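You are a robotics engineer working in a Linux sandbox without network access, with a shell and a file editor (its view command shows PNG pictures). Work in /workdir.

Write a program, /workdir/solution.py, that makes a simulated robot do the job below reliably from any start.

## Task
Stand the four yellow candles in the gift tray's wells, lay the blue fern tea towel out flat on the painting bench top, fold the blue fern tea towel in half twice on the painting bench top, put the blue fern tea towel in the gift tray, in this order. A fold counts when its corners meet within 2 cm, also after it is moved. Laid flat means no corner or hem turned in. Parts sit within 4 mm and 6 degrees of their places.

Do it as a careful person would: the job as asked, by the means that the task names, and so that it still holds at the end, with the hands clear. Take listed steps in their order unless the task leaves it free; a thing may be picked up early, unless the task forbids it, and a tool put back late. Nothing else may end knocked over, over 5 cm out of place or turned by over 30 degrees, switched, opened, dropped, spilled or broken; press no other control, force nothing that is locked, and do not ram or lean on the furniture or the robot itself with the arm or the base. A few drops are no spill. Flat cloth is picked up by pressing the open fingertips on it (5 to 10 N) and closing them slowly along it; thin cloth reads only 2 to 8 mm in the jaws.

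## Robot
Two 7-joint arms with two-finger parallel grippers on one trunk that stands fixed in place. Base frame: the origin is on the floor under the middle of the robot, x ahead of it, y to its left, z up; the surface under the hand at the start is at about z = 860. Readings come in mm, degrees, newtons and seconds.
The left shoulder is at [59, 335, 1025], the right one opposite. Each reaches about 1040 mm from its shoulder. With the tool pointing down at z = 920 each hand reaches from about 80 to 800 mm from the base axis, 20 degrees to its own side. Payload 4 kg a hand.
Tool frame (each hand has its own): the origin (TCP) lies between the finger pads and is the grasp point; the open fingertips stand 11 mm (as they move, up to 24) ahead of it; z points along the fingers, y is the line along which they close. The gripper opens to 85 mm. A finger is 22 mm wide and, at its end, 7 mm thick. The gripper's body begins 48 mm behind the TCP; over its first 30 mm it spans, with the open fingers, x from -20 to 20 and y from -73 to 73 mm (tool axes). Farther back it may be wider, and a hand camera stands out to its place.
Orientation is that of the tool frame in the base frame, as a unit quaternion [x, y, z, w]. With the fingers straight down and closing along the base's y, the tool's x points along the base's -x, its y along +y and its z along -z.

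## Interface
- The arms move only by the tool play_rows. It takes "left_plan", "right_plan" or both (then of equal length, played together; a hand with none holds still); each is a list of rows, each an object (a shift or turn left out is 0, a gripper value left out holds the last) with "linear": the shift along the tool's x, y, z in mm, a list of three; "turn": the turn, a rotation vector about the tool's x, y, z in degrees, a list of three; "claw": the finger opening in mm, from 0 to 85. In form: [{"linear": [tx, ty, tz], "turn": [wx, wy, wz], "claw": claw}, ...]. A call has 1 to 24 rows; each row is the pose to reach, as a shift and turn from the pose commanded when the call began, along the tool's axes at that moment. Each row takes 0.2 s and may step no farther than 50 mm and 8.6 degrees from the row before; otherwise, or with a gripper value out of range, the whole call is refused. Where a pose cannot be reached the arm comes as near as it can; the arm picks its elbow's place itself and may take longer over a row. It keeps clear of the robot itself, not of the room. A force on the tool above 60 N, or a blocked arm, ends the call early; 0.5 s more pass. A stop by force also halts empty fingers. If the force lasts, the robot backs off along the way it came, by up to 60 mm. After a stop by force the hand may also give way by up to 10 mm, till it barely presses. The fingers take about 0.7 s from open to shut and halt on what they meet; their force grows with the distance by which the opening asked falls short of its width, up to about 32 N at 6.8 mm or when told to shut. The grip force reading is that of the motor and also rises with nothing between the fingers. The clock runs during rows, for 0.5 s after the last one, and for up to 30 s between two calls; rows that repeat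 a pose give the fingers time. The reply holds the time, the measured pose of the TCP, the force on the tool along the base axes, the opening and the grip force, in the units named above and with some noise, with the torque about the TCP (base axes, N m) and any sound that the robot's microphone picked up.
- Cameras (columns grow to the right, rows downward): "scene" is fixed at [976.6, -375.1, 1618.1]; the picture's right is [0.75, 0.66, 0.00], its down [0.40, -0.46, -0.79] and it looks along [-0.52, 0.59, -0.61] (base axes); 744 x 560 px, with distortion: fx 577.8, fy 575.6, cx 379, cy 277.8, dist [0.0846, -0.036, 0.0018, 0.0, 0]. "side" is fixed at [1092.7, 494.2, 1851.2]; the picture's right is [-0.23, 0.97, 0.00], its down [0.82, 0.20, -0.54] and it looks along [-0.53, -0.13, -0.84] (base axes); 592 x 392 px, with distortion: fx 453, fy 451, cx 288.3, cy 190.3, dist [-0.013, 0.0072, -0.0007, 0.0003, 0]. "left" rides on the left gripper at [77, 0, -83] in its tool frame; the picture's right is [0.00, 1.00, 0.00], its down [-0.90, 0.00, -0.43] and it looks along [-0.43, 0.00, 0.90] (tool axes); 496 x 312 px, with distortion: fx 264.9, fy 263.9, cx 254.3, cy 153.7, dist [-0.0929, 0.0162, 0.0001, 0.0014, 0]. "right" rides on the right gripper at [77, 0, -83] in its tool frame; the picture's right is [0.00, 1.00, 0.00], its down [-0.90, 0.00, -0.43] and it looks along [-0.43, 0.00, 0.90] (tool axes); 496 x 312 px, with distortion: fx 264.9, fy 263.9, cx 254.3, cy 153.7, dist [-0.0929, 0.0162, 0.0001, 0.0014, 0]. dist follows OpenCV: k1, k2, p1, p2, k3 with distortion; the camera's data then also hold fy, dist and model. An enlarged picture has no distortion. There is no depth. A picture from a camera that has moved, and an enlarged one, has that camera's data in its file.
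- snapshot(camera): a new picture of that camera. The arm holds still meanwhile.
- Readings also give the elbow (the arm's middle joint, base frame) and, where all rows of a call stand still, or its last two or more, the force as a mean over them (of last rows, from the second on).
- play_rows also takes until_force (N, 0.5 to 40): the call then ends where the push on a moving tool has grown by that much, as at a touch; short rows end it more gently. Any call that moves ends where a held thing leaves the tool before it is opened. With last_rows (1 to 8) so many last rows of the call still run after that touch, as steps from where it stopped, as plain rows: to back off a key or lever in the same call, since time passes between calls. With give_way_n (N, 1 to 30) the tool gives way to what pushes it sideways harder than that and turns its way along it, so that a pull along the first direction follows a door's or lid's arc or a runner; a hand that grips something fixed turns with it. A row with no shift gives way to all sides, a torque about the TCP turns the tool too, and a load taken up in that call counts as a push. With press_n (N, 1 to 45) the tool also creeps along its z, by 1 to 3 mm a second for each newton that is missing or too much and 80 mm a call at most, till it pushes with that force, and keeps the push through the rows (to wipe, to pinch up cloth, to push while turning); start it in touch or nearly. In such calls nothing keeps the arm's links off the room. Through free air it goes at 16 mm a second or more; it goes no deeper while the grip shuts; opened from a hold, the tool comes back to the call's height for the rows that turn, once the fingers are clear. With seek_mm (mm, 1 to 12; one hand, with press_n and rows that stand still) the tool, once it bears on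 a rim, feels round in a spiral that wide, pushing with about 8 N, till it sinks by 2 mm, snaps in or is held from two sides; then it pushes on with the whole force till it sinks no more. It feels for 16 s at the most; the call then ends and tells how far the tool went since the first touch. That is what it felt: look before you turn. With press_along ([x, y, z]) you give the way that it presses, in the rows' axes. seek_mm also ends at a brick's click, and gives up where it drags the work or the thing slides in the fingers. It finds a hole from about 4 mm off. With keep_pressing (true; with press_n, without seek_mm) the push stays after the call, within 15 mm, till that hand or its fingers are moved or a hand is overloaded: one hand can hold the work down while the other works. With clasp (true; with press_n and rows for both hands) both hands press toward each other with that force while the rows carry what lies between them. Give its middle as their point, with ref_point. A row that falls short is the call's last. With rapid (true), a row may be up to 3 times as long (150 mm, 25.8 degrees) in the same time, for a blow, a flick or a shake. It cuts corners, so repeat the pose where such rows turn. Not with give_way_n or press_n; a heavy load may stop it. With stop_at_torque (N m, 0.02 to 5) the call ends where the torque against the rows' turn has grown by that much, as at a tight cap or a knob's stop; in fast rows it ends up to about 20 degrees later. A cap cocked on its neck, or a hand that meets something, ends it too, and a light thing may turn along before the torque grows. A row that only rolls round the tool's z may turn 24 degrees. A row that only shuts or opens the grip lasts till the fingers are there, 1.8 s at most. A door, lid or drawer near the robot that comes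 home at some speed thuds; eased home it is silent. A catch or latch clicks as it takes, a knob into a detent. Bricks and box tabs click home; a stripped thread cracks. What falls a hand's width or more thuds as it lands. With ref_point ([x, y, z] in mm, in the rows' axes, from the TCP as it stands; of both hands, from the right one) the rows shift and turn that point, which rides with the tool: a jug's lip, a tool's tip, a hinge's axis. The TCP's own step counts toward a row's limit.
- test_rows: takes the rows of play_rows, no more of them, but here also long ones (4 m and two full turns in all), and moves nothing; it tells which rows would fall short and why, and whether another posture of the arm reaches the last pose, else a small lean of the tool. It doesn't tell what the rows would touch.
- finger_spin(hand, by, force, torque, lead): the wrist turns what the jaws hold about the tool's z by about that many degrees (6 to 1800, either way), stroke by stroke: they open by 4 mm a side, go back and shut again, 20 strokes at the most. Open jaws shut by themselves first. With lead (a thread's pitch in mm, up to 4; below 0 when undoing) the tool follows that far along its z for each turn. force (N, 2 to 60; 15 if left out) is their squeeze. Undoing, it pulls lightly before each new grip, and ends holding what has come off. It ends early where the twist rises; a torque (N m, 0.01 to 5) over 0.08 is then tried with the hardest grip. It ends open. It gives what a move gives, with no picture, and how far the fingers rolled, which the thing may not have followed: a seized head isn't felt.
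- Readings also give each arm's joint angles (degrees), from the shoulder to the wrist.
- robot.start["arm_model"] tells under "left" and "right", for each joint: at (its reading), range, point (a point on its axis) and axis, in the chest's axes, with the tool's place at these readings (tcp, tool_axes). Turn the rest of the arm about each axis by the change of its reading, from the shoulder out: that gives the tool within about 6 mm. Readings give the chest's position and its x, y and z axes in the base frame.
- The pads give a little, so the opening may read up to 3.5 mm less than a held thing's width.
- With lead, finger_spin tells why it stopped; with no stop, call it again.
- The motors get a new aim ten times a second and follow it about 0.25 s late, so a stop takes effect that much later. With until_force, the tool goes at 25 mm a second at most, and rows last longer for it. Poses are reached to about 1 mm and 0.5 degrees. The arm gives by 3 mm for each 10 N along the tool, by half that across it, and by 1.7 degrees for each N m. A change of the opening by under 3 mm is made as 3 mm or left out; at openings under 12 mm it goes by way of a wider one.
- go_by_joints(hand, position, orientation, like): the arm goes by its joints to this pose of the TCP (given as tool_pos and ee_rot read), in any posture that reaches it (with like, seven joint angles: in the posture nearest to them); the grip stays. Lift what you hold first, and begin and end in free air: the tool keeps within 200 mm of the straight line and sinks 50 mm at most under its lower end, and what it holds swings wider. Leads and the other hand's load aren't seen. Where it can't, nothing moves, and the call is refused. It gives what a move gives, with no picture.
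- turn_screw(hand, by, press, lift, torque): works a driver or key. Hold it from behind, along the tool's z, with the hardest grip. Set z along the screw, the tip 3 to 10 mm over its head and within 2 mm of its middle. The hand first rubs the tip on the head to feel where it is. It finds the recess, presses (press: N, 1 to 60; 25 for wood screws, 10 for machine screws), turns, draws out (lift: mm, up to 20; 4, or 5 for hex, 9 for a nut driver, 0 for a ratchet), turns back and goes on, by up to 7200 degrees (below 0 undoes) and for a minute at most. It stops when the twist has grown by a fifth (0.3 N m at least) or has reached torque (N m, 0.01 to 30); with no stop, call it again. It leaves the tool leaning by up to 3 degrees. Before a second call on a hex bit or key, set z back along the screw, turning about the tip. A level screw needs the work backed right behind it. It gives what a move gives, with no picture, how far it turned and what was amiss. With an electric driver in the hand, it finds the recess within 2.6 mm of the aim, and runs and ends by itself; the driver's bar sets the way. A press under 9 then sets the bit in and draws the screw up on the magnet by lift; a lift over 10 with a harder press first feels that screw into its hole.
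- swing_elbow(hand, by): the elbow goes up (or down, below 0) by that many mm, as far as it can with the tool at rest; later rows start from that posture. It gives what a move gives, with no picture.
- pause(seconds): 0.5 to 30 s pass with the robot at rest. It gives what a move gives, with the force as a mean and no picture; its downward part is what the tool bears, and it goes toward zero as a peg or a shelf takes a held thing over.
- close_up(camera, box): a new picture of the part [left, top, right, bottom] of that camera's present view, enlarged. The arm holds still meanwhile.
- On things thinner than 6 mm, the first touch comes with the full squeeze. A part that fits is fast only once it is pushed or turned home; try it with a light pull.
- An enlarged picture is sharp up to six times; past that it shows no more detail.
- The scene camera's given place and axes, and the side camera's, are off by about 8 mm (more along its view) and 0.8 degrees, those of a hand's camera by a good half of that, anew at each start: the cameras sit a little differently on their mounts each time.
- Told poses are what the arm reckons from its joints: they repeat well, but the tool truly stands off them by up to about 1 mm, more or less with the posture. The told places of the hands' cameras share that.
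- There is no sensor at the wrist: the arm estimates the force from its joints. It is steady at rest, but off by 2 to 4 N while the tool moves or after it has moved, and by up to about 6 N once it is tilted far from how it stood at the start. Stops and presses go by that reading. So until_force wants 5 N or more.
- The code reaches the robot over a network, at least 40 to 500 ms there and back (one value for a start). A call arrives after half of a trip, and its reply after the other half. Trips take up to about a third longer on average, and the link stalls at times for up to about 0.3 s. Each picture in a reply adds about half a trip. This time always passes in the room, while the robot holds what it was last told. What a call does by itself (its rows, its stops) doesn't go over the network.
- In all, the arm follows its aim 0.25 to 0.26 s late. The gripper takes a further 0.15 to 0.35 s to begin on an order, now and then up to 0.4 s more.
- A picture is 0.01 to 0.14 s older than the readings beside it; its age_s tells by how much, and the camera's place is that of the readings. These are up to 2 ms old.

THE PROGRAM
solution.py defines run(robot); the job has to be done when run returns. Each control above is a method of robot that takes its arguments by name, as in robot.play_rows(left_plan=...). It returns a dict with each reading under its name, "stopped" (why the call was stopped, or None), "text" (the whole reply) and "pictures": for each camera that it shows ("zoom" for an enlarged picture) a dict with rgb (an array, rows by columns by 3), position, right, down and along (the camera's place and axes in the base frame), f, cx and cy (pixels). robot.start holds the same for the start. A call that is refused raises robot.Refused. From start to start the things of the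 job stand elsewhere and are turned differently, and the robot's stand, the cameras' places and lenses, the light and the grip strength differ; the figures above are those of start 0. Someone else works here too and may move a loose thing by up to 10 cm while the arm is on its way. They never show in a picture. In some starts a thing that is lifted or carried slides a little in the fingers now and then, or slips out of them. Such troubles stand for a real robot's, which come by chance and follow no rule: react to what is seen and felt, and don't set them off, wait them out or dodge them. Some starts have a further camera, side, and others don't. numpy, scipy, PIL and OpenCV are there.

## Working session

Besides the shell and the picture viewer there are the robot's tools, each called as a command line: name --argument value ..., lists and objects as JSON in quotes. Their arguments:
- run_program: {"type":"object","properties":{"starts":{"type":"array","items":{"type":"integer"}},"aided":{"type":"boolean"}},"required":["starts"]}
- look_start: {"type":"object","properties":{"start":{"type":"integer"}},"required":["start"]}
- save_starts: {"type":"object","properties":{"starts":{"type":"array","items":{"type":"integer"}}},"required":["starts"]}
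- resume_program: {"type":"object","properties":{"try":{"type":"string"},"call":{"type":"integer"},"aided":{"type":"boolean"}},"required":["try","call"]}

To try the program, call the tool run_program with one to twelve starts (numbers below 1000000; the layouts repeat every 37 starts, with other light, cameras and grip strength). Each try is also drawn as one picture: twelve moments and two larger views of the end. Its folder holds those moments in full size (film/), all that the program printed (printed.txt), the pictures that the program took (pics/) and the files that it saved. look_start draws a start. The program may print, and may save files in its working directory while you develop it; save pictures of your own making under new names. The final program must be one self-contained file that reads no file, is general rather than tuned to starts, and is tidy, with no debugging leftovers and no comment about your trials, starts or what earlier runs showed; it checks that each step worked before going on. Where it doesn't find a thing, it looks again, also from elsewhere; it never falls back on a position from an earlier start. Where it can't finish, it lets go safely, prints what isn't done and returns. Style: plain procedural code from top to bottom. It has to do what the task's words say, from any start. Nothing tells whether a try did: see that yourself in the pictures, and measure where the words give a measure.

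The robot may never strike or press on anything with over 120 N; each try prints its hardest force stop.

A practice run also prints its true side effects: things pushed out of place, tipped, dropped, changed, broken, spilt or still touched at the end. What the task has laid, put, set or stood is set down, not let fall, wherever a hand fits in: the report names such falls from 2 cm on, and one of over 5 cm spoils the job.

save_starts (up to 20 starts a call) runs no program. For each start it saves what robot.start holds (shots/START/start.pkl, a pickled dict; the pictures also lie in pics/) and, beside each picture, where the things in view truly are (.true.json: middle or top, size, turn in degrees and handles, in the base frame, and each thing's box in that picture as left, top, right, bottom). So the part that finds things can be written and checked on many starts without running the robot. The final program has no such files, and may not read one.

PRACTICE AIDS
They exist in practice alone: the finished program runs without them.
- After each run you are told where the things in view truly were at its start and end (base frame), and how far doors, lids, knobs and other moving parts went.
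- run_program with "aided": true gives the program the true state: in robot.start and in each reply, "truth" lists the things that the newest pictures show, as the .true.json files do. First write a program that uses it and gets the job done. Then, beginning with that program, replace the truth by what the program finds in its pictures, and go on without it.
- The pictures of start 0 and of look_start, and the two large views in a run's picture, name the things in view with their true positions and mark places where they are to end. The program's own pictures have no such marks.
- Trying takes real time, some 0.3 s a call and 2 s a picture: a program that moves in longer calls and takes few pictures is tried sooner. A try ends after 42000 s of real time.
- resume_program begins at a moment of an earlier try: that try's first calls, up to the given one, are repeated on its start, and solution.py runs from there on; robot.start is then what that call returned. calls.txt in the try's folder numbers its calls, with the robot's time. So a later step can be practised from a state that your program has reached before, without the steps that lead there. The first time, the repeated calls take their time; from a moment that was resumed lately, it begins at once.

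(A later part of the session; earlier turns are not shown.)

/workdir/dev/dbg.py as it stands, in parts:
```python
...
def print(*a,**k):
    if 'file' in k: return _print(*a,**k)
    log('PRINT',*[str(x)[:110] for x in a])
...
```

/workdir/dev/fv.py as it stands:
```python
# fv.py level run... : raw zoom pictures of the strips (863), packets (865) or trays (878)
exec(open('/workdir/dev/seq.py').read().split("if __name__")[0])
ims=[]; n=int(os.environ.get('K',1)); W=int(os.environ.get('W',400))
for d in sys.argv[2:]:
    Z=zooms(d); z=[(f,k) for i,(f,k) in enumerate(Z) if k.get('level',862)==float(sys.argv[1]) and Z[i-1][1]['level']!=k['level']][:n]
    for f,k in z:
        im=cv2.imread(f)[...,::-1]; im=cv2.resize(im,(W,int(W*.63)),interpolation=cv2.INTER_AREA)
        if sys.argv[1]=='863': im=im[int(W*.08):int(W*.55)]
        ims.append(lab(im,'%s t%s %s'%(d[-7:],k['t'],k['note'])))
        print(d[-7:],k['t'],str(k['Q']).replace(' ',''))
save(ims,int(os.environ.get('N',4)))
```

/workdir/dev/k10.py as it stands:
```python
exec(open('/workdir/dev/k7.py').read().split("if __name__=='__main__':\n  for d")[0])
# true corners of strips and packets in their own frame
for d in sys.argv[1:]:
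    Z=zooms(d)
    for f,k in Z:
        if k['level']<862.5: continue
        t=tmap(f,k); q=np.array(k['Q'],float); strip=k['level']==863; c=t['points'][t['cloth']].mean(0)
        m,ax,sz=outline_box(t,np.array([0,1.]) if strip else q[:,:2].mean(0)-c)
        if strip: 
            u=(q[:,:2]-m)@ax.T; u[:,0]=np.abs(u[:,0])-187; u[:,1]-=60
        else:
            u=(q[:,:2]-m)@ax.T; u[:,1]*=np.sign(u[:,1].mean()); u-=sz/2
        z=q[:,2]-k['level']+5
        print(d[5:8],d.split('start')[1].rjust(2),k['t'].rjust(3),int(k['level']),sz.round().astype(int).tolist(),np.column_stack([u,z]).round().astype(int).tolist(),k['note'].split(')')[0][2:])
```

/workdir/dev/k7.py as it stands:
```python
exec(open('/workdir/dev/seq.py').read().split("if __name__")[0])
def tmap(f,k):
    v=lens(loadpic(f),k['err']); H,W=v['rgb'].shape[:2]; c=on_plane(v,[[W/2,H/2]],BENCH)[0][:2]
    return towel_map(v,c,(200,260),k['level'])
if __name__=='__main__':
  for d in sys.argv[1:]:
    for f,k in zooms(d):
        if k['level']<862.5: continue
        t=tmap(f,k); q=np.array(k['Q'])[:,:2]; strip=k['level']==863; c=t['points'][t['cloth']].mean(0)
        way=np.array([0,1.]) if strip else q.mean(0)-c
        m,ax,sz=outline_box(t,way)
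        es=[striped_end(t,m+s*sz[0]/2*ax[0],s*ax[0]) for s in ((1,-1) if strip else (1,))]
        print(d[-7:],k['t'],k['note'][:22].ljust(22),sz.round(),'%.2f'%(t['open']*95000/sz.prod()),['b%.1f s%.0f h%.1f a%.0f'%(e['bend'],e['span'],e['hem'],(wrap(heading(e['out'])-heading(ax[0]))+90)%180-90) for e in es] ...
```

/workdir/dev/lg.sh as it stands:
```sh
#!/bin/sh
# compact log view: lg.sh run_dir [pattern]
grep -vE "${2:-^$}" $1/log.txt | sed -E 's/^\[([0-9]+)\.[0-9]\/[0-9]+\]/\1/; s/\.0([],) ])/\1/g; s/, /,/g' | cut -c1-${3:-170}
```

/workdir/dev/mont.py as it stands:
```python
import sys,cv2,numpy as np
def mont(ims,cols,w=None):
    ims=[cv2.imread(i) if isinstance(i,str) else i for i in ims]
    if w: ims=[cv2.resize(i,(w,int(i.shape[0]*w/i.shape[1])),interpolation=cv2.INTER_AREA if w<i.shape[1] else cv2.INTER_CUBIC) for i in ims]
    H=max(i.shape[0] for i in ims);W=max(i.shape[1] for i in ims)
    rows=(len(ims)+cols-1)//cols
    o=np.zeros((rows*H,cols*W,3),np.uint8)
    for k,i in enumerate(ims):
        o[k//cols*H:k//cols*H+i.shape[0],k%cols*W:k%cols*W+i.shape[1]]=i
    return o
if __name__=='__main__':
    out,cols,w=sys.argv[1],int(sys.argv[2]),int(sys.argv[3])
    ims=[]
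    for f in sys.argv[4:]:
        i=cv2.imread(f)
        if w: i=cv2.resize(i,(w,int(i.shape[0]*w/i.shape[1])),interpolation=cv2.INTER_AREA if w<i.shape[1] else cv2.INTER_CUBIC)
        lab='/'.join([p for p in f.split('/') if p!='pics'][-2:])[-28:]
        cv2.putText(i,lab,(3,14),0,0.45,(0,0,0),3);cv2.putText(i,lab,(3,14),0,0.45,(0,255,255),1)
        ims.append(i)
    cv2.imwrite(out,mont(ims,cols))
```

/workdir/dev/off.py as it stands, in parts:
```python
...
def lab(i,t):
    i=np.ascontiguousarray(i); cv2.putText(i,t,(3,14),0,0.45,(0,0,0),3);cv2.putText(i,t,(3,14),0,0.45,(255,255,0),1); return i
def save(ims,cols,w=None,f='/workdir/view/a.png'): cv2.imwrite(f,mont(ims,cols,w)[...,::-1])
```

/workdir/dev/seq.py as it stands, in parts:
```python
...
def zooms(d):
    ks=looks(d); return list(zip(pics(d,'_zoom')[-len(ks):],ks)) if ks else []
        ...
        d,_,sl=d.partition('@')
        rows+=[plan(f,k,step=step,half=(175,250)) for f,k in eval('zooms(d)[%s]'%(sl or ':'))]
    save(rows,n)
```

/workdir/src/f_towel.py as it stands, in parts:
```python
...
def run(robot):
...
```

```bash
cd /workdir && head -c 1500 runs/042_start39/calls.txt; echo; awk '$0 ~ /./' runs/042_start39/calls.txt | cut -c1-150 | sed -n '95,175p'; ls runs/042_start39/pics | grep png | head -70 | tr '\n' ' '; cat dev/off.py
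```

```text
1 3.1 s play_rows
2 5.7 s play_rows
3 5.9 s snapshot
4 6.6 s snapshot
5 9.8 s play_rows
6 12.1 s play_rows
7 12.3 s snapshot
8 16.7 s play_rows
9 16.9 s snapshot
10 20.3 s play_rows
11 24.4 s play_rows
12 24.6 s snapshot
13 27.9 s play_rows
14 28.1 s snapshot
15 30.9 s play_rows
16 31.0 s snapshot
17 34.5 s play_rows
18 34.7 s snapshot
19 37.9 s play_rows
20 41.5 s play_rows
21 41.7 s snapshot
22 44.1 s play_rows
23 44.3 s close_up
24 46.5 s play_rows
25 46.7 s snapshot
26 49.0 s play_rows
27 51.1 s play_rows
28 52.8 s play_rows
29 53.0 s close_up
30 55.2 s play_rows
31 58.6 s play_rows
32 59.9 s play_rows
33 61.0 s play_rows
34 63.5 s play_rows
35 63.7 s snapshot
36 66.7 s play_rows
37 66.9 s close_up
38 68.8 s play_rows
39 69.0 s snapshot
40 70.8 s play_rows
41 73.1 s play_rows
42 74.0 s play_rows
43 76.7 s play_rows
44 82.7 s play_rows
45 85.6 s play_rows
46 86.9 s play_rows
47 91.4 s play_rows
48 93.6 s play_rows
49 93.8 s close_up
50 95.2 s play_rows
51 95.4 s snapshot
52 97.1 s play_rows
53 98.6 s play_rows
54 99.9 s play_rows
55 101.2 s play_rows
56 104.2 s play_rows
57 104.4 s snapshot
58 107.2 s play_rows
59 107.4 s close_up
60 110.9 s play_rows
61 111.1 s snapshot
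62 112.9 s play_rows
63 115.2 s play_rows
64 116.1 s play_rows
65 118.0 s play_rows
66 123.9 s play_rows
67 126.7 s play_rows
68 128.0 s play_rows
69 133.2 s play_rows
70 135.7 s play_rows
71 135.8 s close_up
72 137.3 s play_rows
73 137.5 s snapshot
74 139.1 s play_rows
75 141.1 s play_rows
76 144.4 s play
95 175.4 s play_rows
96 181.2 s play_rows
97 184.1 s play_rows
98 185.4 s play_rows
99 190.2 s play_rows
100 192.7 s play_rows
101 192.8 s close_up
102 193.9 s play_rows
103 194.1 s close_up
104 197.7 s play_rows
105 197.9 s snapshot
106 200.3 s play_rows
107 200.5 s close_up
108 204.1 s play_rows
109 204.3 s snapshot
110 206.1 s play_rows
111 208.4 s play_rows
112 209.3 s play_rows
113 211.3 s play_rows
114 216.5 s play_rows
115 219.2 s play_rows
116 220.7 s play_rows
117 225.4 s play_rows
118 227.4 s play_rows
119 227.6 s close_up
120 229.2 s play_rows
121 229.4 s snapshot
122 231.0 s play_rows
123 233.0 s play_rows
124 236.2 s play_rows
125 236.4 s close_up
126 238.8 s play_rows
127 240.1 s play_rows
128 242.2 s play_rows
129 244.0 s play_rows
130 246.0 s play_rows
131 247.7 s play_rows
132 249.0 s play_rows
133 250.7 s play_rows
134 252.0 s play_rows
135 253.7 s play_rows
136 254.9 s play_rows
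137 256.6 s play_rows
138 257.9 s play_rows
139 259.6 s play_rows
140 260.9 s play_rows
141 262.6 s play_rows
142 263.9 s play_rows
143 265.6 s play_rows
144 266.9 s play_rows
145 268.6 s play_rows
146 269.9 s play_rows
147 271.6 s play_rows
148 274.5 s play_rows
149 275.9 s play_rows
150 277.2 s play_rows
151 278.3 s play_rows
152 281.1 s play_rows
153 281.3 s snapshot
154 284.5 s play_rows
155 284.7 s close_up
156 287.0 s play_rows
157 287.2 s snapshot
158 288.8 s play_rows
159 290.8 s play_rows
160 293.3 s play_rows
161 293.5 s close_up
162 295.7 s play_rows
163 298.7 s play_rows
164 300.3 s play_rows
165 302.2 s play_rows
166 303.5 s play_rows
167 306.5 s play_rows
168 307.8 s play_rows
169 308.9 s play_rows
170 310.7 s play_rows
171 310.9 s snapshot
172 314.4 s play_rows
173 314.6 s close_up
174 316.4 s play_rows
175 316.6 s close_up
000_left.png 000_right.png 000_scene.png 000_side.png 004_left.png 005_right.png 009_right.png 011_right.png 015_left.png 018_left.png 020_left.png 023_left.png 027_left.png 029_zoom.png 032_left.png 037_zoom.png 044_left.png 047_zoom.png 050_left.png 063_zoom.png 065_left.png 073_left.png 075_zoom.png 078_left.png 091_zoom.png 093_left.png 098_zoom.png 110_left.png 112_zoom.png 114_left.png 126_zoom.png 129_zoom.png 131_left.png 133_zoom.png 136_left.png 147_zoom.png 150_left.png 154_zoom.png 185_left.png 188_zoom.png 190_left.png 194_zoom.png 205_left.png 207_zoom.png 210_zoom.png 213_left.png 223_left.png 225_zoom.png 228_left.png 240_zoom.png 242_left.png 246_zoom.png 253_left.png 257_right.png 260_right.png 261_zoom.png 270_right.png 273_right.png 275_right.png 277_right.png 279_right.png 280_zoom.png 294_right.png 295_zoom.png 310_right.png 311_zoom.png 313_right.png 319_left.png 320_right.png 329_right.png import sys; sys.path.insert(0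,"/workdir/dev")
import glob,json,sys,os,numpy as np,cv2
src=''.join(open(f).read() for f in sorted(glob.glob('/workdir/src/[a-y]*.py')))
exec(compile(src,'src','exec'),globals())
def loadpic(path):
    p=json.load(open(path.replace('.png','.json')))
    p['rgb']=cv2.imread(path)[...,::-1].copy(); return p
from mont import mont
def pics(d,suffix=''): return [f for f in sorted(glob.glob(d+'/pics/*'+suffix+'.png')) if '/000_' not in f]
def lab(i,t):
    i=np.ascontiguousarray(i); cv2.putText(i,t,(3,14),0,0.45,(0,0,0),3);cv2.putText(i,t,(3,14),0,0.45,(255,255,0),1); return i
def save(ims,cols,w=None,f='/workdir/view/a.png'): cv2.imwrite(f,mont(ims,cols,w)[...,::-1])
```

```bash
cd /workdir && cat > dev/pp.py <<'EOF'
# pp.py cols run num num ... : montage of pictures by number
exec(open('/workdir/dev/off.py').read())
ims=[]; d=None
for a in sys.argv[2:]:
    if not a.isdigit(): d=a; continue
    f=glob.glob(d+'/pics/%03d_*.png'%int(a))[0]; ims.append(lab(cv2.imread(f)[...,::-1],d[-7:]+' '+os.path.basename(f)[:-4]))
save(ims,int(sys.argv[1]),int(os.environ.get('W',400)))
EOF
python3 dev/pp.py 4 runs/042_start39 63 65 73 129 150 154 185 190 194 205 223 242 246 253 ; sed -n '175,215p' runs/042_start39/calls.txt | tr '\n' ';'
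```

```text
175 316.6 s close_up;176 321.4 s play_rows;177 325.1 s play_rows;178 325.3 s snapshot;179 327.1 s play_rows;180 329.4 s play_rows;181 330.3 s play_rows;182 332.1 s play_rows;183 335.0 s play_rows;184 336.5 s play_rows;185 337.4 s play_rows;186 342.5 s play_rows;187 342.7 s snapshot;188 346.2 s play_rows;189 346.4 s close_up;190 352.8 s play_rows;191 353.0 s snapshot;192 354.8 s play_rows;193 357.1 s play_rows;194 358.0 s play_rows;195 359.9 s play_rows;196 364.1 s play_rows;197 370.0 s play_rows;198 372.9 s play_rows;199 374.1 s play_rows;200 379.9 s play_rows;201 382.0 s play_rows;202 382.2 s close_up;203 383.6 s play_rows;204 383.8 s snapshot;205 385.4 s play_rows;206 387.6 s play_rows;207 390.8 s play_rows;208 391.0 s close_up;209 394.0 s play_rows;210 397.7 s play_rows;211 399.0 s play_rows;212 400.9 s play_rows;213 402.8 s play_rows;214 402.9 s snapshot;215 407.1 s play_rows;
```

View /workdir/view/a.png

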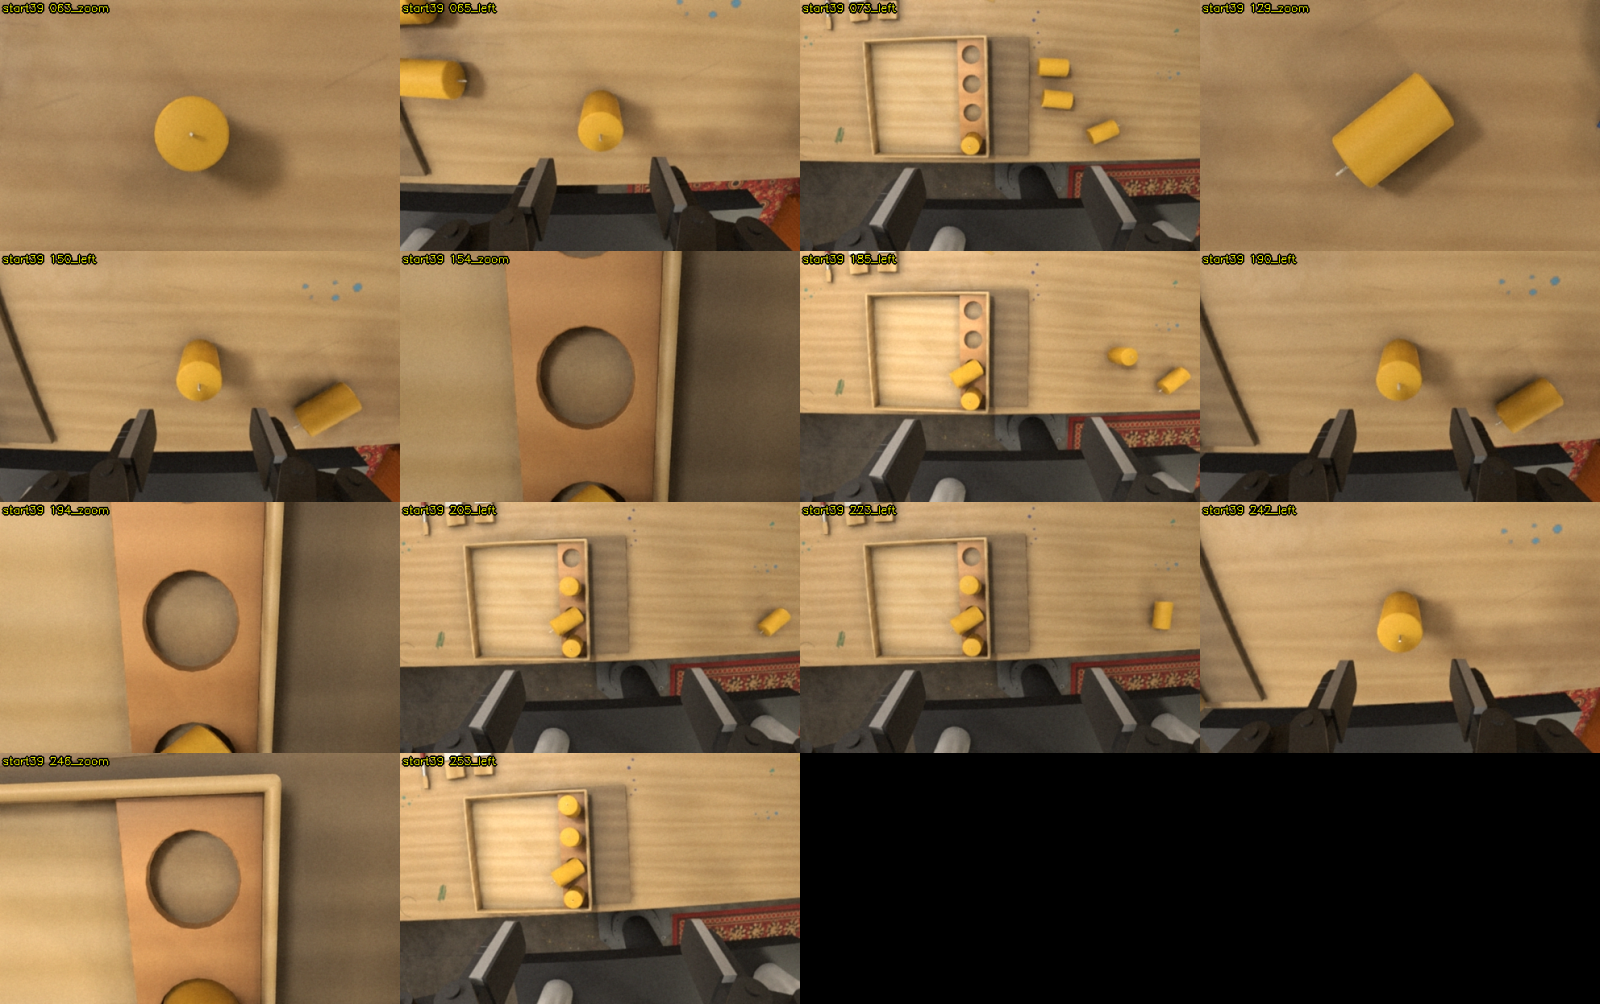

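```bash
cd /workdir && python3 dev/pp.py 4 runs/042_start39 47 50 65 78 91 93 98 110 112 114 126 131 && sed -n '75,94p' runs/042_start39/calls.txt | tr '\n' ';'; cat runs/042_start39/printed.txt | head; for s in 39 40 43 45 46 47 49 51 53 55 56 57; do echo -n "$s: "; grep -c "candle again" runs/042_start$s/log.txt; grep "candle again" runs/042_start$s/log.txt | cut -c1-130; done
```

```text
75 141.1 s play_rows;76 144.4 s play_rows;77 144.7 s close_up;78 146.9 s play_rows;79 149.6 s play_rows;80 150.8 s play_rows;81 153.3 s play_rows;82 154.6 s play_rows;83 158.0 s play_rows;84 159.5 s play_rows;85 160.6 s play_rows;86 162.3 s play_rows;87 162.5 s snapshot;88 164.5 s play_rows;89 164.7 s close_up;90 168.2 s play_rows;91 168.4 s snapshot;92 170.2 s play_rows;93 172.5 s play_rows;94 173.3 s play_rows;39: 4
[98.6/202] PRINT Beginning a candle again: the candle was missed
[193.9/392] PRINT Beginning a candle again: the candle did not stay standing
[271.6/546] PRINT Beginning a candle again: the candle does not go into its well
[335.0/672] PRINT Beginning a candle again: stopped in row 11 (left hand): the held thing left the tool; the commanded pose is now
40: 1
[102.5/219] PRINT Beginning a candle again: stopped in row 8 (right hand): the held thing left the tool; the commanded pose is now
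43: 2
[83.8/191] PRINT Beginning a candle again: the candle has been moved
[161.4/352] PRINT Beginning a candle again: stopped in row 12 (left hand): the held thing left the tool; the commanded pose is now
45: 0
46: 2
[111.8/293] PRINT Beginning a candle again: the candle does not go into its well
[198.9/472] PRINT Beginning a candle again: the candle has been moved
47: 1
[120.8/301] PRINT Beginning a candle again: stopped in row 4 (left hand): the held thing left the tool; the commanded pose is now 
49: 1
[67.5/173] PRINT Beginning a candle again: the candle has been moved
51: 1
[47.5/126] PRINT Beginning a candle again: the candle has been moved
53: 0
55: 0
56: 0
57: 2
[159.2/332] PRINT Beginning a candle again: stopped in row 5 (left hand): the held thing left the tool; the commanded pose is now 
[196.7/396] PRINT Beginning a candle again: the candle has been moved
```

View /workdir/view/a.png

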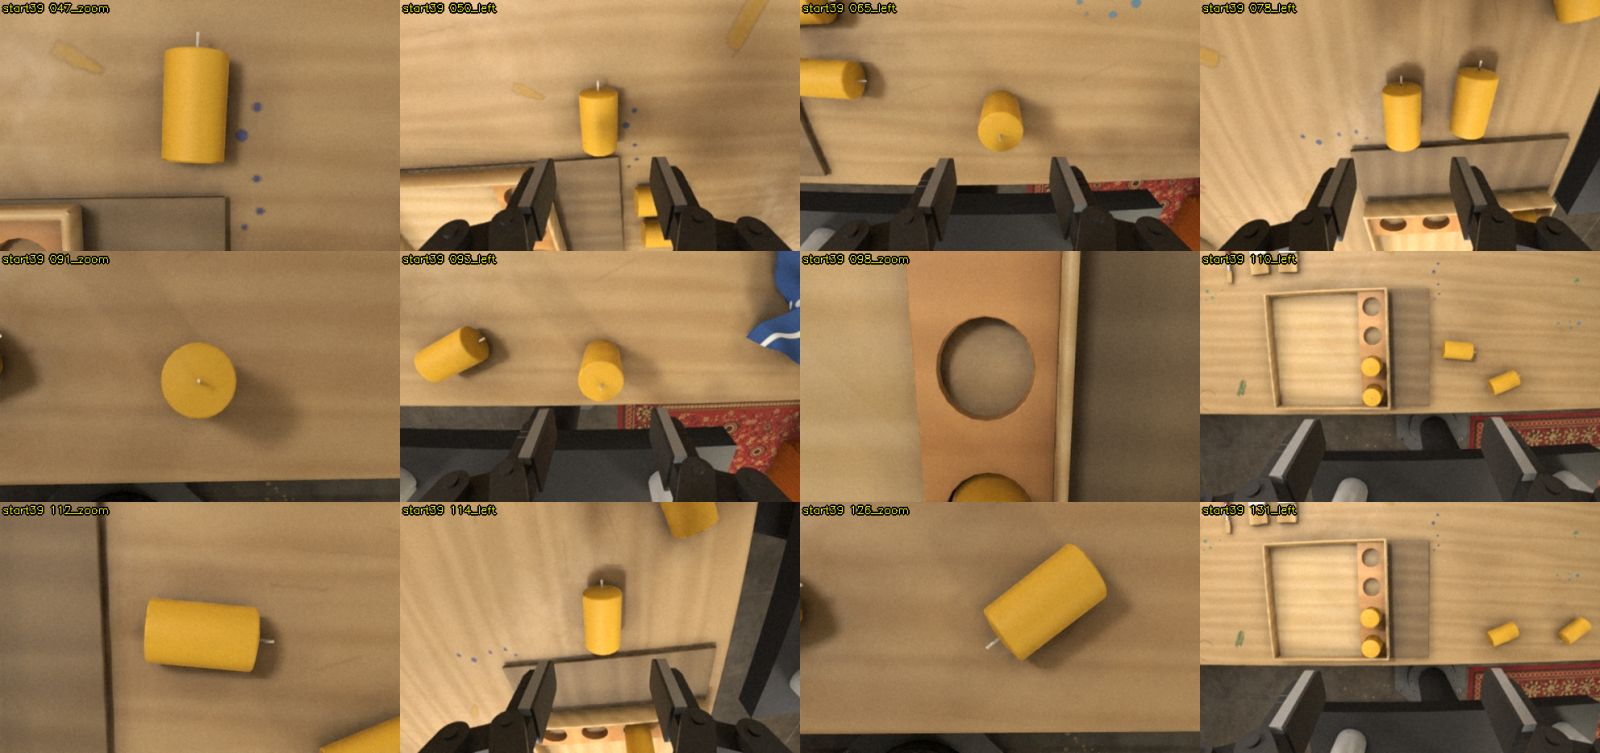

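```bash
cd /workdir && for s in 40 43 46 47 57; do echo "== $s"; sed '/ true /q' runs/042_start$s/log.txt | grep -v mounting | sed -E 's/^\[([0-9]+)\.[0-9]\/[0-9]+\]/\1/; s/\.0([],) ])/\1/g; s/, /,/g; s/find_candle ->//; s/Beginning a candle again//' | grep -v STOP | cut -c1-75 | tr '\n' '|'; echo; done; K=3 python3 dev/fv.py 863 runs/042_start* | cut -c1-100
```

```text
== 40
51  ([576.6,-103.3,894],[0,0,1])|56 DO put_in_well|70  ([482.9,-115.5,894],[0,0,1])|75 DO put_in_well|91  ([718.4,-119.7,877.5],[1,-0.06,-0])|100 DO stand_up|102 PRINT : stopped in row 8 (right hand): the held thing left the tool; th|109  ([423.2,-192.7,877.5],[-0.05,-1,-0])|119 DO stand_up|137  ([674.9,-220.8,894],[0,0,1])|142 DO put_in_well|159  ([747.5,-380.9,877.5],[1,-0.03,-0])|168 DO stand_up|183  ([634.4,-228.7,894],[0,0,1])|188 DO put_in_well|201 true [([632,-22,902],0),([459,-22,902],0),([574,-22,902],0),([516,-22,9|
== 43
42  ([409.7,204.2,894],[0,0,1])|48 DO put_in_well|81  ([527.9,193.7,894],[0,0,1])|83 PRINT : the candle has been moved|89  ([480.7,213.4,894],[0,0,1])|95 DO put_in_well|125  ([586.7,165.3,894],[0,0,1])|131 DO put_in_well|146  ([445.7,100.1,877.5],[-0.06,-1,-0])|158 DO stand_up|161 PRINT : stopped in row 12 (left hand): the held thing left the tool; th|169  ([504.6,-2.9,894],[0,0,1])|176 DO put_in_well|197 true [([408,277,902],0),([524,275,902],0),([464,275,902],0),([582,276,9|
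== 46
40 untwist left [-36.6,22.6,-77.7,64.7,32.1,94.1,-30.6] [-1.6,10,-14.6,65.7|42  ([643,246.9,894],[0,0,1])|47 DO put_in_well|63  ([512.9,247.1,894],[0,0,1])|68 DO put_in_well|111 PRINT : the candle does not go into its well|125  ([567.4,220.3,894],[0,0,1])|130 DO put_in_well|169  ([425,164.9,877.5],[-0.04,-1,-0])|180 DO stand_up|197  ([598.5,91.7,894],[0,0,1])|198 PRINT : the candle has been moved|205  ([640.6,57.9,894],[0,0,1])|210 DO put_in_well|234  ([497,-61.7,894],[0,0,1])|240 DO put_in_well|267 true [([514,330,902],0),([455,331,902],0),([572,330,902],0),([630,329,9|
== 47
43  ([594.5,93.8,894],[0,0,1])|49 DO put_in_well|65  ([468.2,64.6,894],[0,0,1])|70 DO put_in_well|85  ([529.7,94,894],[0,0,1])|91 DO put_in_well|107  ([409.4,7,877.5],[-0.02,-1,-0])|119 DO stand_up|120 PRINT : stopped in row 4 (left hand): the held thing left the tool; the|128  ([412.5,8.3,894],[0,0,1])|134 DO put_in_well|153 true [([409,176,902],0),([467,176,902],0),([524,176,902],0),([582,177,9|
== 57
45  ([723.1,296.4,877.5],[1,0,-0])|54 DO stand_up|71  ([596.6,91.6,894],[0,0,1])|78 DO put_in_well|95  ([449.6,293.8,894],[0,0,1])|101 DO put_in_well|118  ([514.7,293.8,894],[0,0,1])|124 DO put_in_well|146  ([613.2,215.3,877.5],[-0.01,-1,-0])|157 DO stand_up|159 PRINT : stopped in row 5 (left hand): the held thing left the tool; the|167  ([621.1,182.4,877.5],[0.16,-0.99,-0])|177 DO stand_up|194  ([627.3,166.6,894],[0,0,1])|196 PRINT : the candle has been moved|204  ([553.8,229.4,894],[0,0,1])|210 DO put_in_well|232 true [([459,375,902],0),([516,376,902],0),([632,376,902],0),([575,375,9|
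start39 562 [[527,-333,867],[527,-331,869],[529,42,869],[526,39,867]]
start40 471 [[582,-565,878],[573,-565,862],[596,-196,866],[591,-196,882]]
start40 812 [[593,-196,862],[593,-198,861],[574,-564,861],[574,-562,863]]
start43 631 [[527,-269,876],[526,-270,867],[524,103,869],[521,100,874]]
start45 474 [[625,-319,866],[621,-314,869],[630,52,875],[622,58,865]]
start47 310 [[543,-373,876],[540,-375,864],[529,1,861],[525,0,875]]
start47 460 [[522,-372,863],[515,-366,880],[553,-9,884],[539,0,863]]
start47 725 [[527,-363,869],[498,-359,871],[507,3,891],[551,0,872]]
start49 441 [[463,110,865],[490,101,877],[477,-273,862],[466,-253,877]]
start49 573 [[486,93,870],[488,89,871],[484,-278,868],[476,-265,878]]
start51 329 [[582,-220,861],[578,-219,872],[609,155,873],[610,147,870]]
start53 361 [[522,-406,865],[518,-399,882],[514,-33,877],[512,-30,865]]
start53 524 [[528,-409,871],[527,-408,861],[524,-38,867],[522,-35,874]]
start55 531 [[495,95,867],[495,94,861],[477,-280,869],[474,-276,872]]
start56 368 [[624,-312,868],[610,-305,879],[626,66,872],[626,65,870]]
start57 386 [[571,-186,862],[578,-177,872],[575,193,866],[577,190,866]]
```

View /workdir/view/a.png

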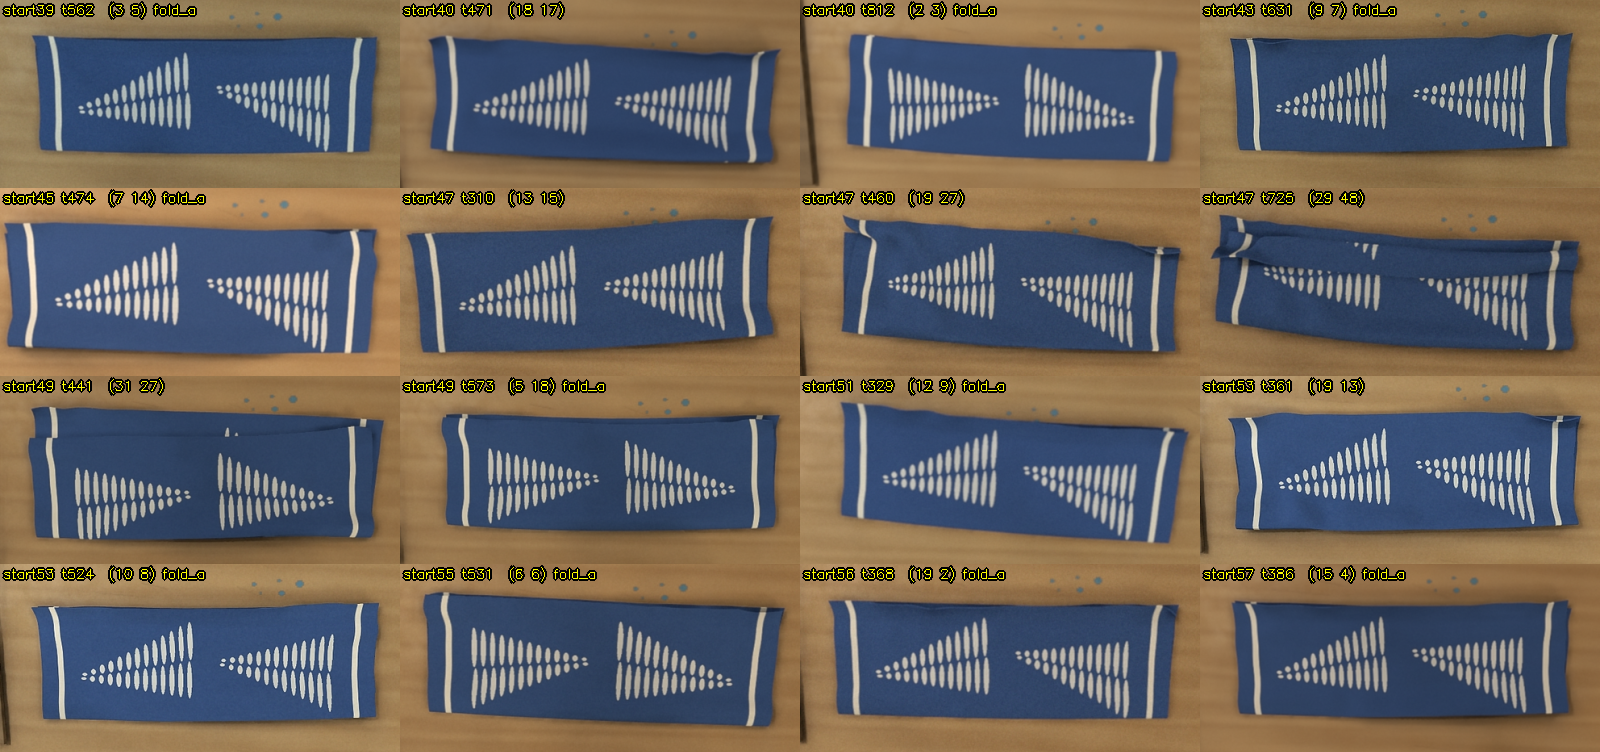

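```bash
cd /workdir && python3 dev/k10.py runs/042_start* 2>&1 | cut -c1-150 | sed 's/, /,/g'; cat > dev/fp.py <<'EOF'
# fp.py run... : all zoom pictures of packets (bench and tray)
exec(open('/workdir/dev/seq.py').read().split("if __name__")[0])
ims=[]; W=int(os.environ.get('W',265))
for d in sys.argv[1:]:
    for f,k in zooms(d):
        if k['level']<864: continue
        im=cv2.imread(f)[...,::-1]; H=im.shape[0]; c=im.shape[1]//2; im=im[:,c-int(H*.55):c+int(H*.55)]
        ims.append(lab(cv2.resize(im,(W,int(W/1.1)),interpolation=cv2.INTER_AREA),'%s t%s %s'%(d[-2:],k['t'],k['note'])))
save(ims,int(os.environ.get('N',6)))
EOF
python3 dev/fp.py runs/042_start{39,43,45,49,51,53,55,56,57}
```

```text
042 39 562 863 [379,129] [[0,6,9],[-2,6,11],[1,3,11],[-2,0,9]] 3 5
042 39 594 865 [189,130] [[-2,-3,2],[-3,-2,3],[1,-2,5],[-10,-2,9]] 12
042 39 628 865 [191,129] [[-6,-2,-5],[-7,-1,-3],[-2,-1,1],[-12,-2,6]] 13
042 39 651 865 [190,129] [[-7,-2,-11],[-7,-1,-7],[-1,-1,-3],[-10,-2,4]] 15
042 39 688 878 [189,131] [[-1,-8,1],[-3,-6,2],[0,-6,4],[-10,-7,8]] 11
042 40 471 863 [391,128] [[-5,6,20],[-5,-3,4],[0,-4,8],[0,-9,24]] 18 17
042 40 812 863 [382,130] [[-2,0,4],[-4,0,3],[-4,9,3],[-6,9,5]] 2 3
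042 40 841 865 [196,132] [[-4,-7,14],[-14,-4,15],[-11,1,1],[-13,2,2]] 18
042 43 631 863 [383,130] [[-2,4,18],[-1,3,9],[0,5,11],[-3,2,16]] 9 7
042 43 659 865 [192,131] [[-6,-2,2],[-5,-5,1],[-5,-4,8],[-3,-6,3]] 7
042 43 689 865 [183,131] [[-6,-2,-17],[-6,-6,-20],[-2,-3,-8],[-2,-4,-14]] 13
042 43 729 878 [193,133] [[-12,-9,0],[-12,-16,0],[-5,-9,5],[-4,-10,1]] 11
042 45 474 863 [383,130] [[1,8,8],[-4,4,11],[-4,3,17],[1,-5,7]] 7 14
042 45 503 865 [190,129] [[-2,1,2],[-5,-3,6],[-2,2,8],[-4,-8,10]] 12
042 45 540 865 [190,132] [[-5,0,2],[-8,-4,5],[-3,-1,7],[-5,-9,9]] 11
042 45 564 865 [187,130] [[-11,-1,-18],[-6,-6,-10],[-2,-2,-10],[-4,-8,-5]] 16
042 45 606 878 [190,133] [[-3,-3,1],[-5,-6,5],[0,-4,7],[-1,-9,10]] 11
042 47 310 863 [386,131] [[-3,1,18],[-1,-2,6],[3,5,3],[2,1,17]] 13 15
042 47 460 863 [385,131] [[-6,-1,5],[-11,-9,22],[-4,2,26],[4,-12,5]] 19 27
042 47 725 863 [386,120] [[-5,0,11],[-7,-29,13],[-5,-47,33],[-5,-3,14]] 29 48
042 49 441 863 [384,143] [[2,-18,7],[-7,9,19],[7,0,4],[-13,-11,19]] 31 27
042 49 573 863 [383,130] [[-3,4,12],[-7,6,13],[0,5,10],[-13,-3,20]] 5 18
042 49 601 865 [216,165] [[-9,-45,19],[-164,-40,8],[-3,-39,7],[-9,-51,15]] 160
042 51 329 863 [380,129] [[4,6,3],[3,2,14],[-2,3,15],[-9,5,12]] 12 9
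042 51 369 865 [196,133] [[-14,-6,1],[-15,-6,3],[0,-6,1],[-8,-14,13]] 16
042 51 400 865 [194,133] [[-17,-4,-9],[-17,-4,-5],[-7,-3,-16],[-7,-10,0]] 17
042 51 440 878 [192,134] [[-14,-7,0],[-13,-8,1],[1,-3,0],[-5,-3,4]] 16
042 53 361 863 [386,128] [[-2,1,7],[-9,-3,24],[1,-4,19],[4,-6,7]] 19 13
042 53 524 863 [385,130] [[-3,4,13],[-4,3,3],[0,6,9],[3,4,16]] 10 8
042 53 554 865 [192,130] [[-6,-2,3],[-6,-4,1],[-7,-3,7],[-1,-2,5]] 7
042 53 589 865 [193,131] [[-7,-2,1],[-10,-5,-8],[-8,-3,7],[-3,-2,2]] 15
042 53 614 865 [185,131] [[-7,-5,-18],[-16,-8,-23],[-3,-3,-7],[-5,-4,-18]] 21
042 53 652 878 [190,133] [[-4,-6,2],[-6,-8,0],[-5,-6,6],[-2,-3,2]] 6
042 55 531 863 [383,129] [[1,4,9],[0,4,3],[1,5,11],[-3,1,14]] 6 6
042 55 558 865 [192,132] [[-2,-4,9],[-10,-5,15],[-3,-2,5],[-6,-5,6]] 12
042 55 586 865 [183,131] [[-3,-4,-17],[-2,-6,5],[-10,-2,-24],[-7,-5,-17]] 30
042 55 631 878 [186,133] [[-2,-11,3],[-10,-5,17],[-3,-23,0],[-3,-14,1]] 26
042 56 368 863 [380,127] [[2,4,10],[-5,-10,21],[2,5,14],[1,5,12]] 19 2
042 56 395 865 [196,134] [[-15,-8,1],[-20,-6,2],[0,-5,1],[-7,-2,4]] 20
042 56 425 865 [196,135] [[-16,-6,1],[-21,-5,2],[0,-3,1],[-8,-1,4]] 21
042 56 448 865 [189,134] [[-14,-8,-11],[-15,-7,-3],[1,-5,-14],[-2,-2,-3]] 20
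042 56 483 878 [196,134] [[-20,-9,0],[-22,-7,1],[-1,-4,0],[-8,-1,3]] 21
042 57 386 863 [385,130] [[2,-2,4],[-7,5,14],[3,5,8],[0,7,8]] 15 4
042 57 427 865 [190,132] [[3,-10,1],[-6,-3,1],[-4,-1,9],[-9,-3,9]] 16
042 57 459 865 [185,133] [[-12,-9,-28],[-9,-2,-14],[2,-1,-1],[-4,-2,5]] 35
042 57 498 878 [191,133] [[-4,-11,0],[-4,-7,1],[0,-3,9],[-3,-1,9]] 13
```

View /workdir/view/a.png

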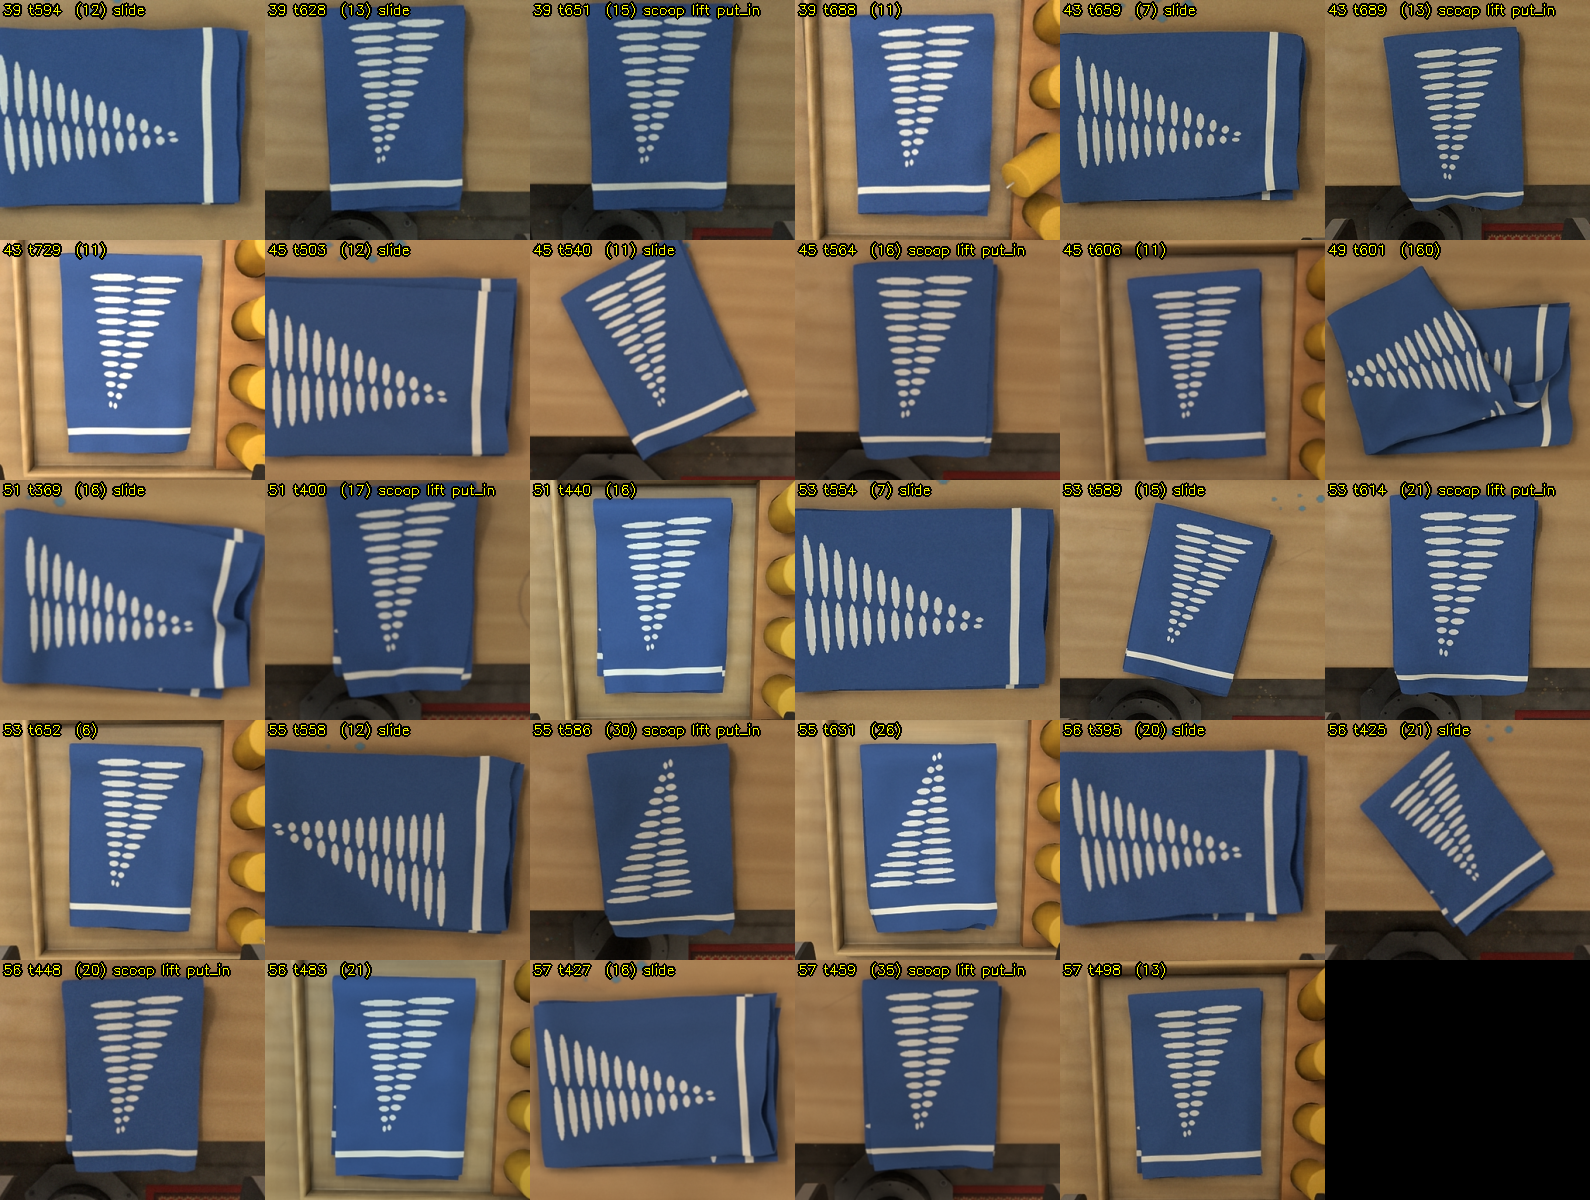

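```bash
cd /workdir && N=11 STEPMM=3.4 python3 dev/seq.py runs/042_start46 runs/042_start43@:-4 runs/042_start40@:-2 runs/042_start47 runs/042_start49 && python3 -c "
import cv2; print(cv2.imread('/workdir/view/a.png').shape)"
```

```text
(832, 1628, 3)
```

View /workdir/view/a.png

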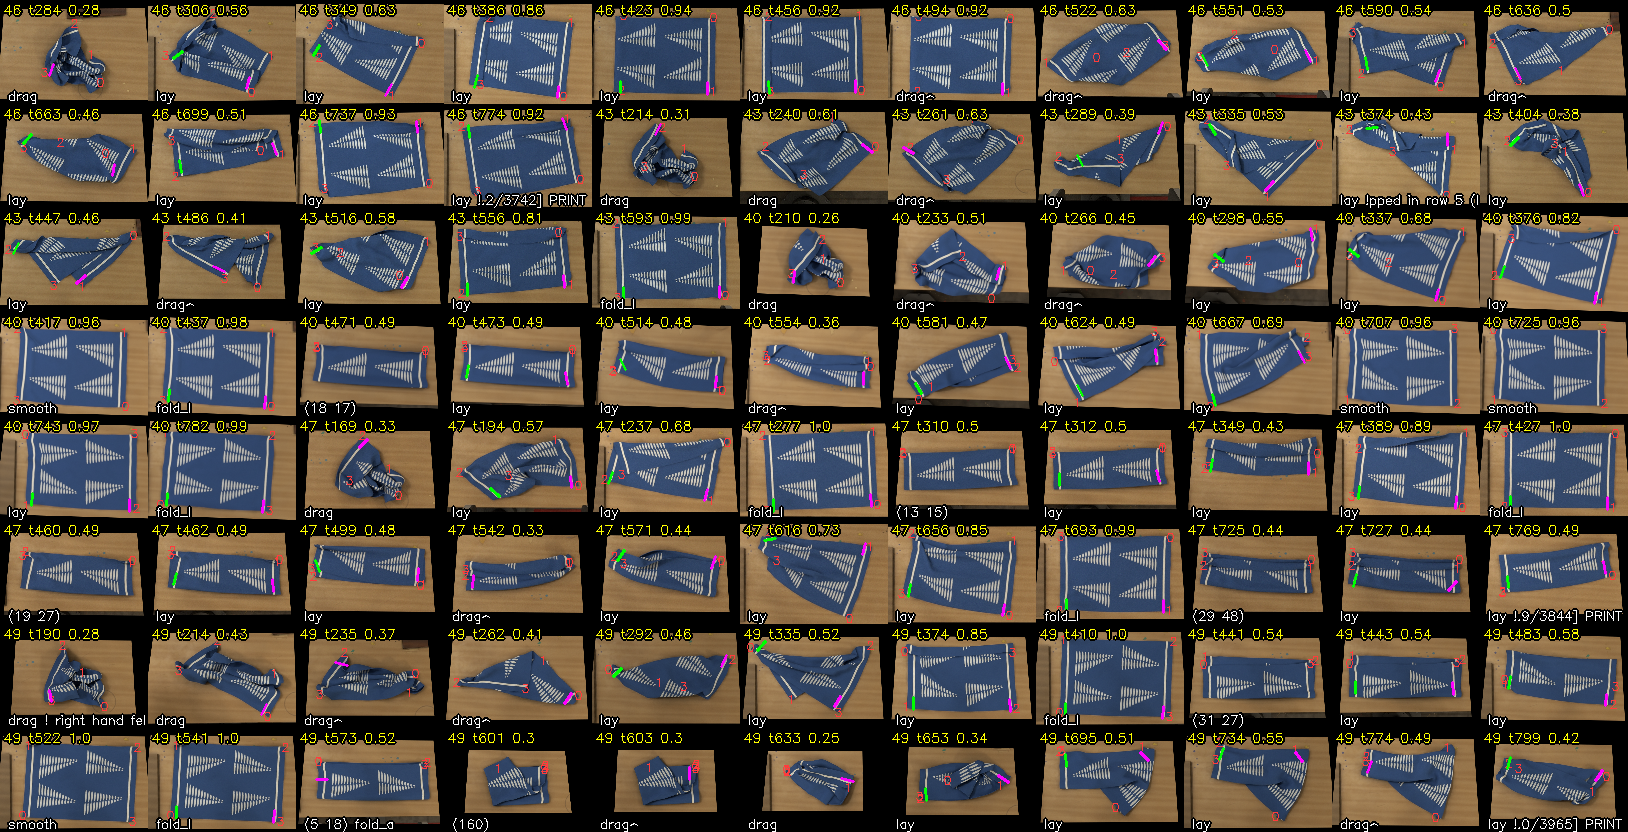

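```bash
cd /workdir && cat > dev/lk.py <<'EOF'
# lk.py cols run@slice ... : raw zoom pictures of towel looks
exec(open('/workdir/dev/seq.py').read().split("if __name__")[0])
ims=[]
for d in sys.argv[2:]:
    d,_,sl=d.partition('@')
    for f,k in eval('zooms(d)[%s]'%(sl or ':')):
        ims.append(lab(cv2.imread(f)[...,::-1],'%s t%s %s %s'%(d[-2:],k['t'],k.get('open'),k['note']))); print(k['t'],str(k.get('Q')).replace(' ',''))
save(ims,int(sys.argv[1]),int(os.environ.get('W',520)))
EOF
python3 dev/lk.py 3 runs/042_start46@4:7 runs/042_start46@13:15 runs/042_start40@5:6; sh dev/lg.sh runs/042_start46 "seen|corners" 150 | awk '$1>385 && $1<500'
```

```text
423 [[689,-204,871],[437,-204,862],[441,109,861],[697,103,862]]
456 [[441,-197,861],[694,-188,870],[690,119,871],[437,113,865]]
494 [[688,-199,871],[436,-193,861],[440,117,861],[694,112,871]]
737 [[500,-238,861],[708,-210,878],[706,159,861],[482,116,874]]
774 [[509,-247,861],[717,-201,878],[688,160,861],[469,105,873]]
376 [[686,-561,866],[438,-511,861],[530,-147,861],[657,-204,863]]
386 SEE area 0.868 right [-6.5,-0.3,-3.8,-0.1,0.8,0.2] level 862.0
386 DO lay
386 pinch {left:([490.2,134.5],77.28),right:([454.4,-145.9],-96.04)}
397   shut l z2 gap 10.8 gf 37 F[1,2,11] r z1 gap 2.4 gf 40 F[-1,0,8]
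402 draw_taut -> 311.18
423 SEE area 0.919 right [-6.5,-0.3,-3.8,-0.1,0.8,0.2] level 862.0
423 DO lay
423 pinch {left:([453.4,112.8],88.52),right:([447.2,-184.9],-89.22)}
432   shut l z2 gap 3.1 gf 40 F[1,0,9] r z1 gap 2.4 gf 40 F[-1,0,10]
436 draw_taut -> 296.61
456 SEE area 0.912 right [-6.5,-0.3,-3.8,-0.1,0.8,0.2] level 862.0
456 DO lay
456 pinch {left:([450.4,118.4],91.93),right:([452.6,-176.3],-90.00)}
468   shut l z2 gap 6 gf 11 F[1,1,10] r z1 gap 2.4 gf 40 F[1,2,9]
473 draw_taut -> 297.31
494 SEE area 0.917 right [-6.5,-0.3,-3.8,-0.1,0.8,0.2] level 862.0
494 DO drag
494 pinch {right:([447.3,-172.7],90.49)}
```

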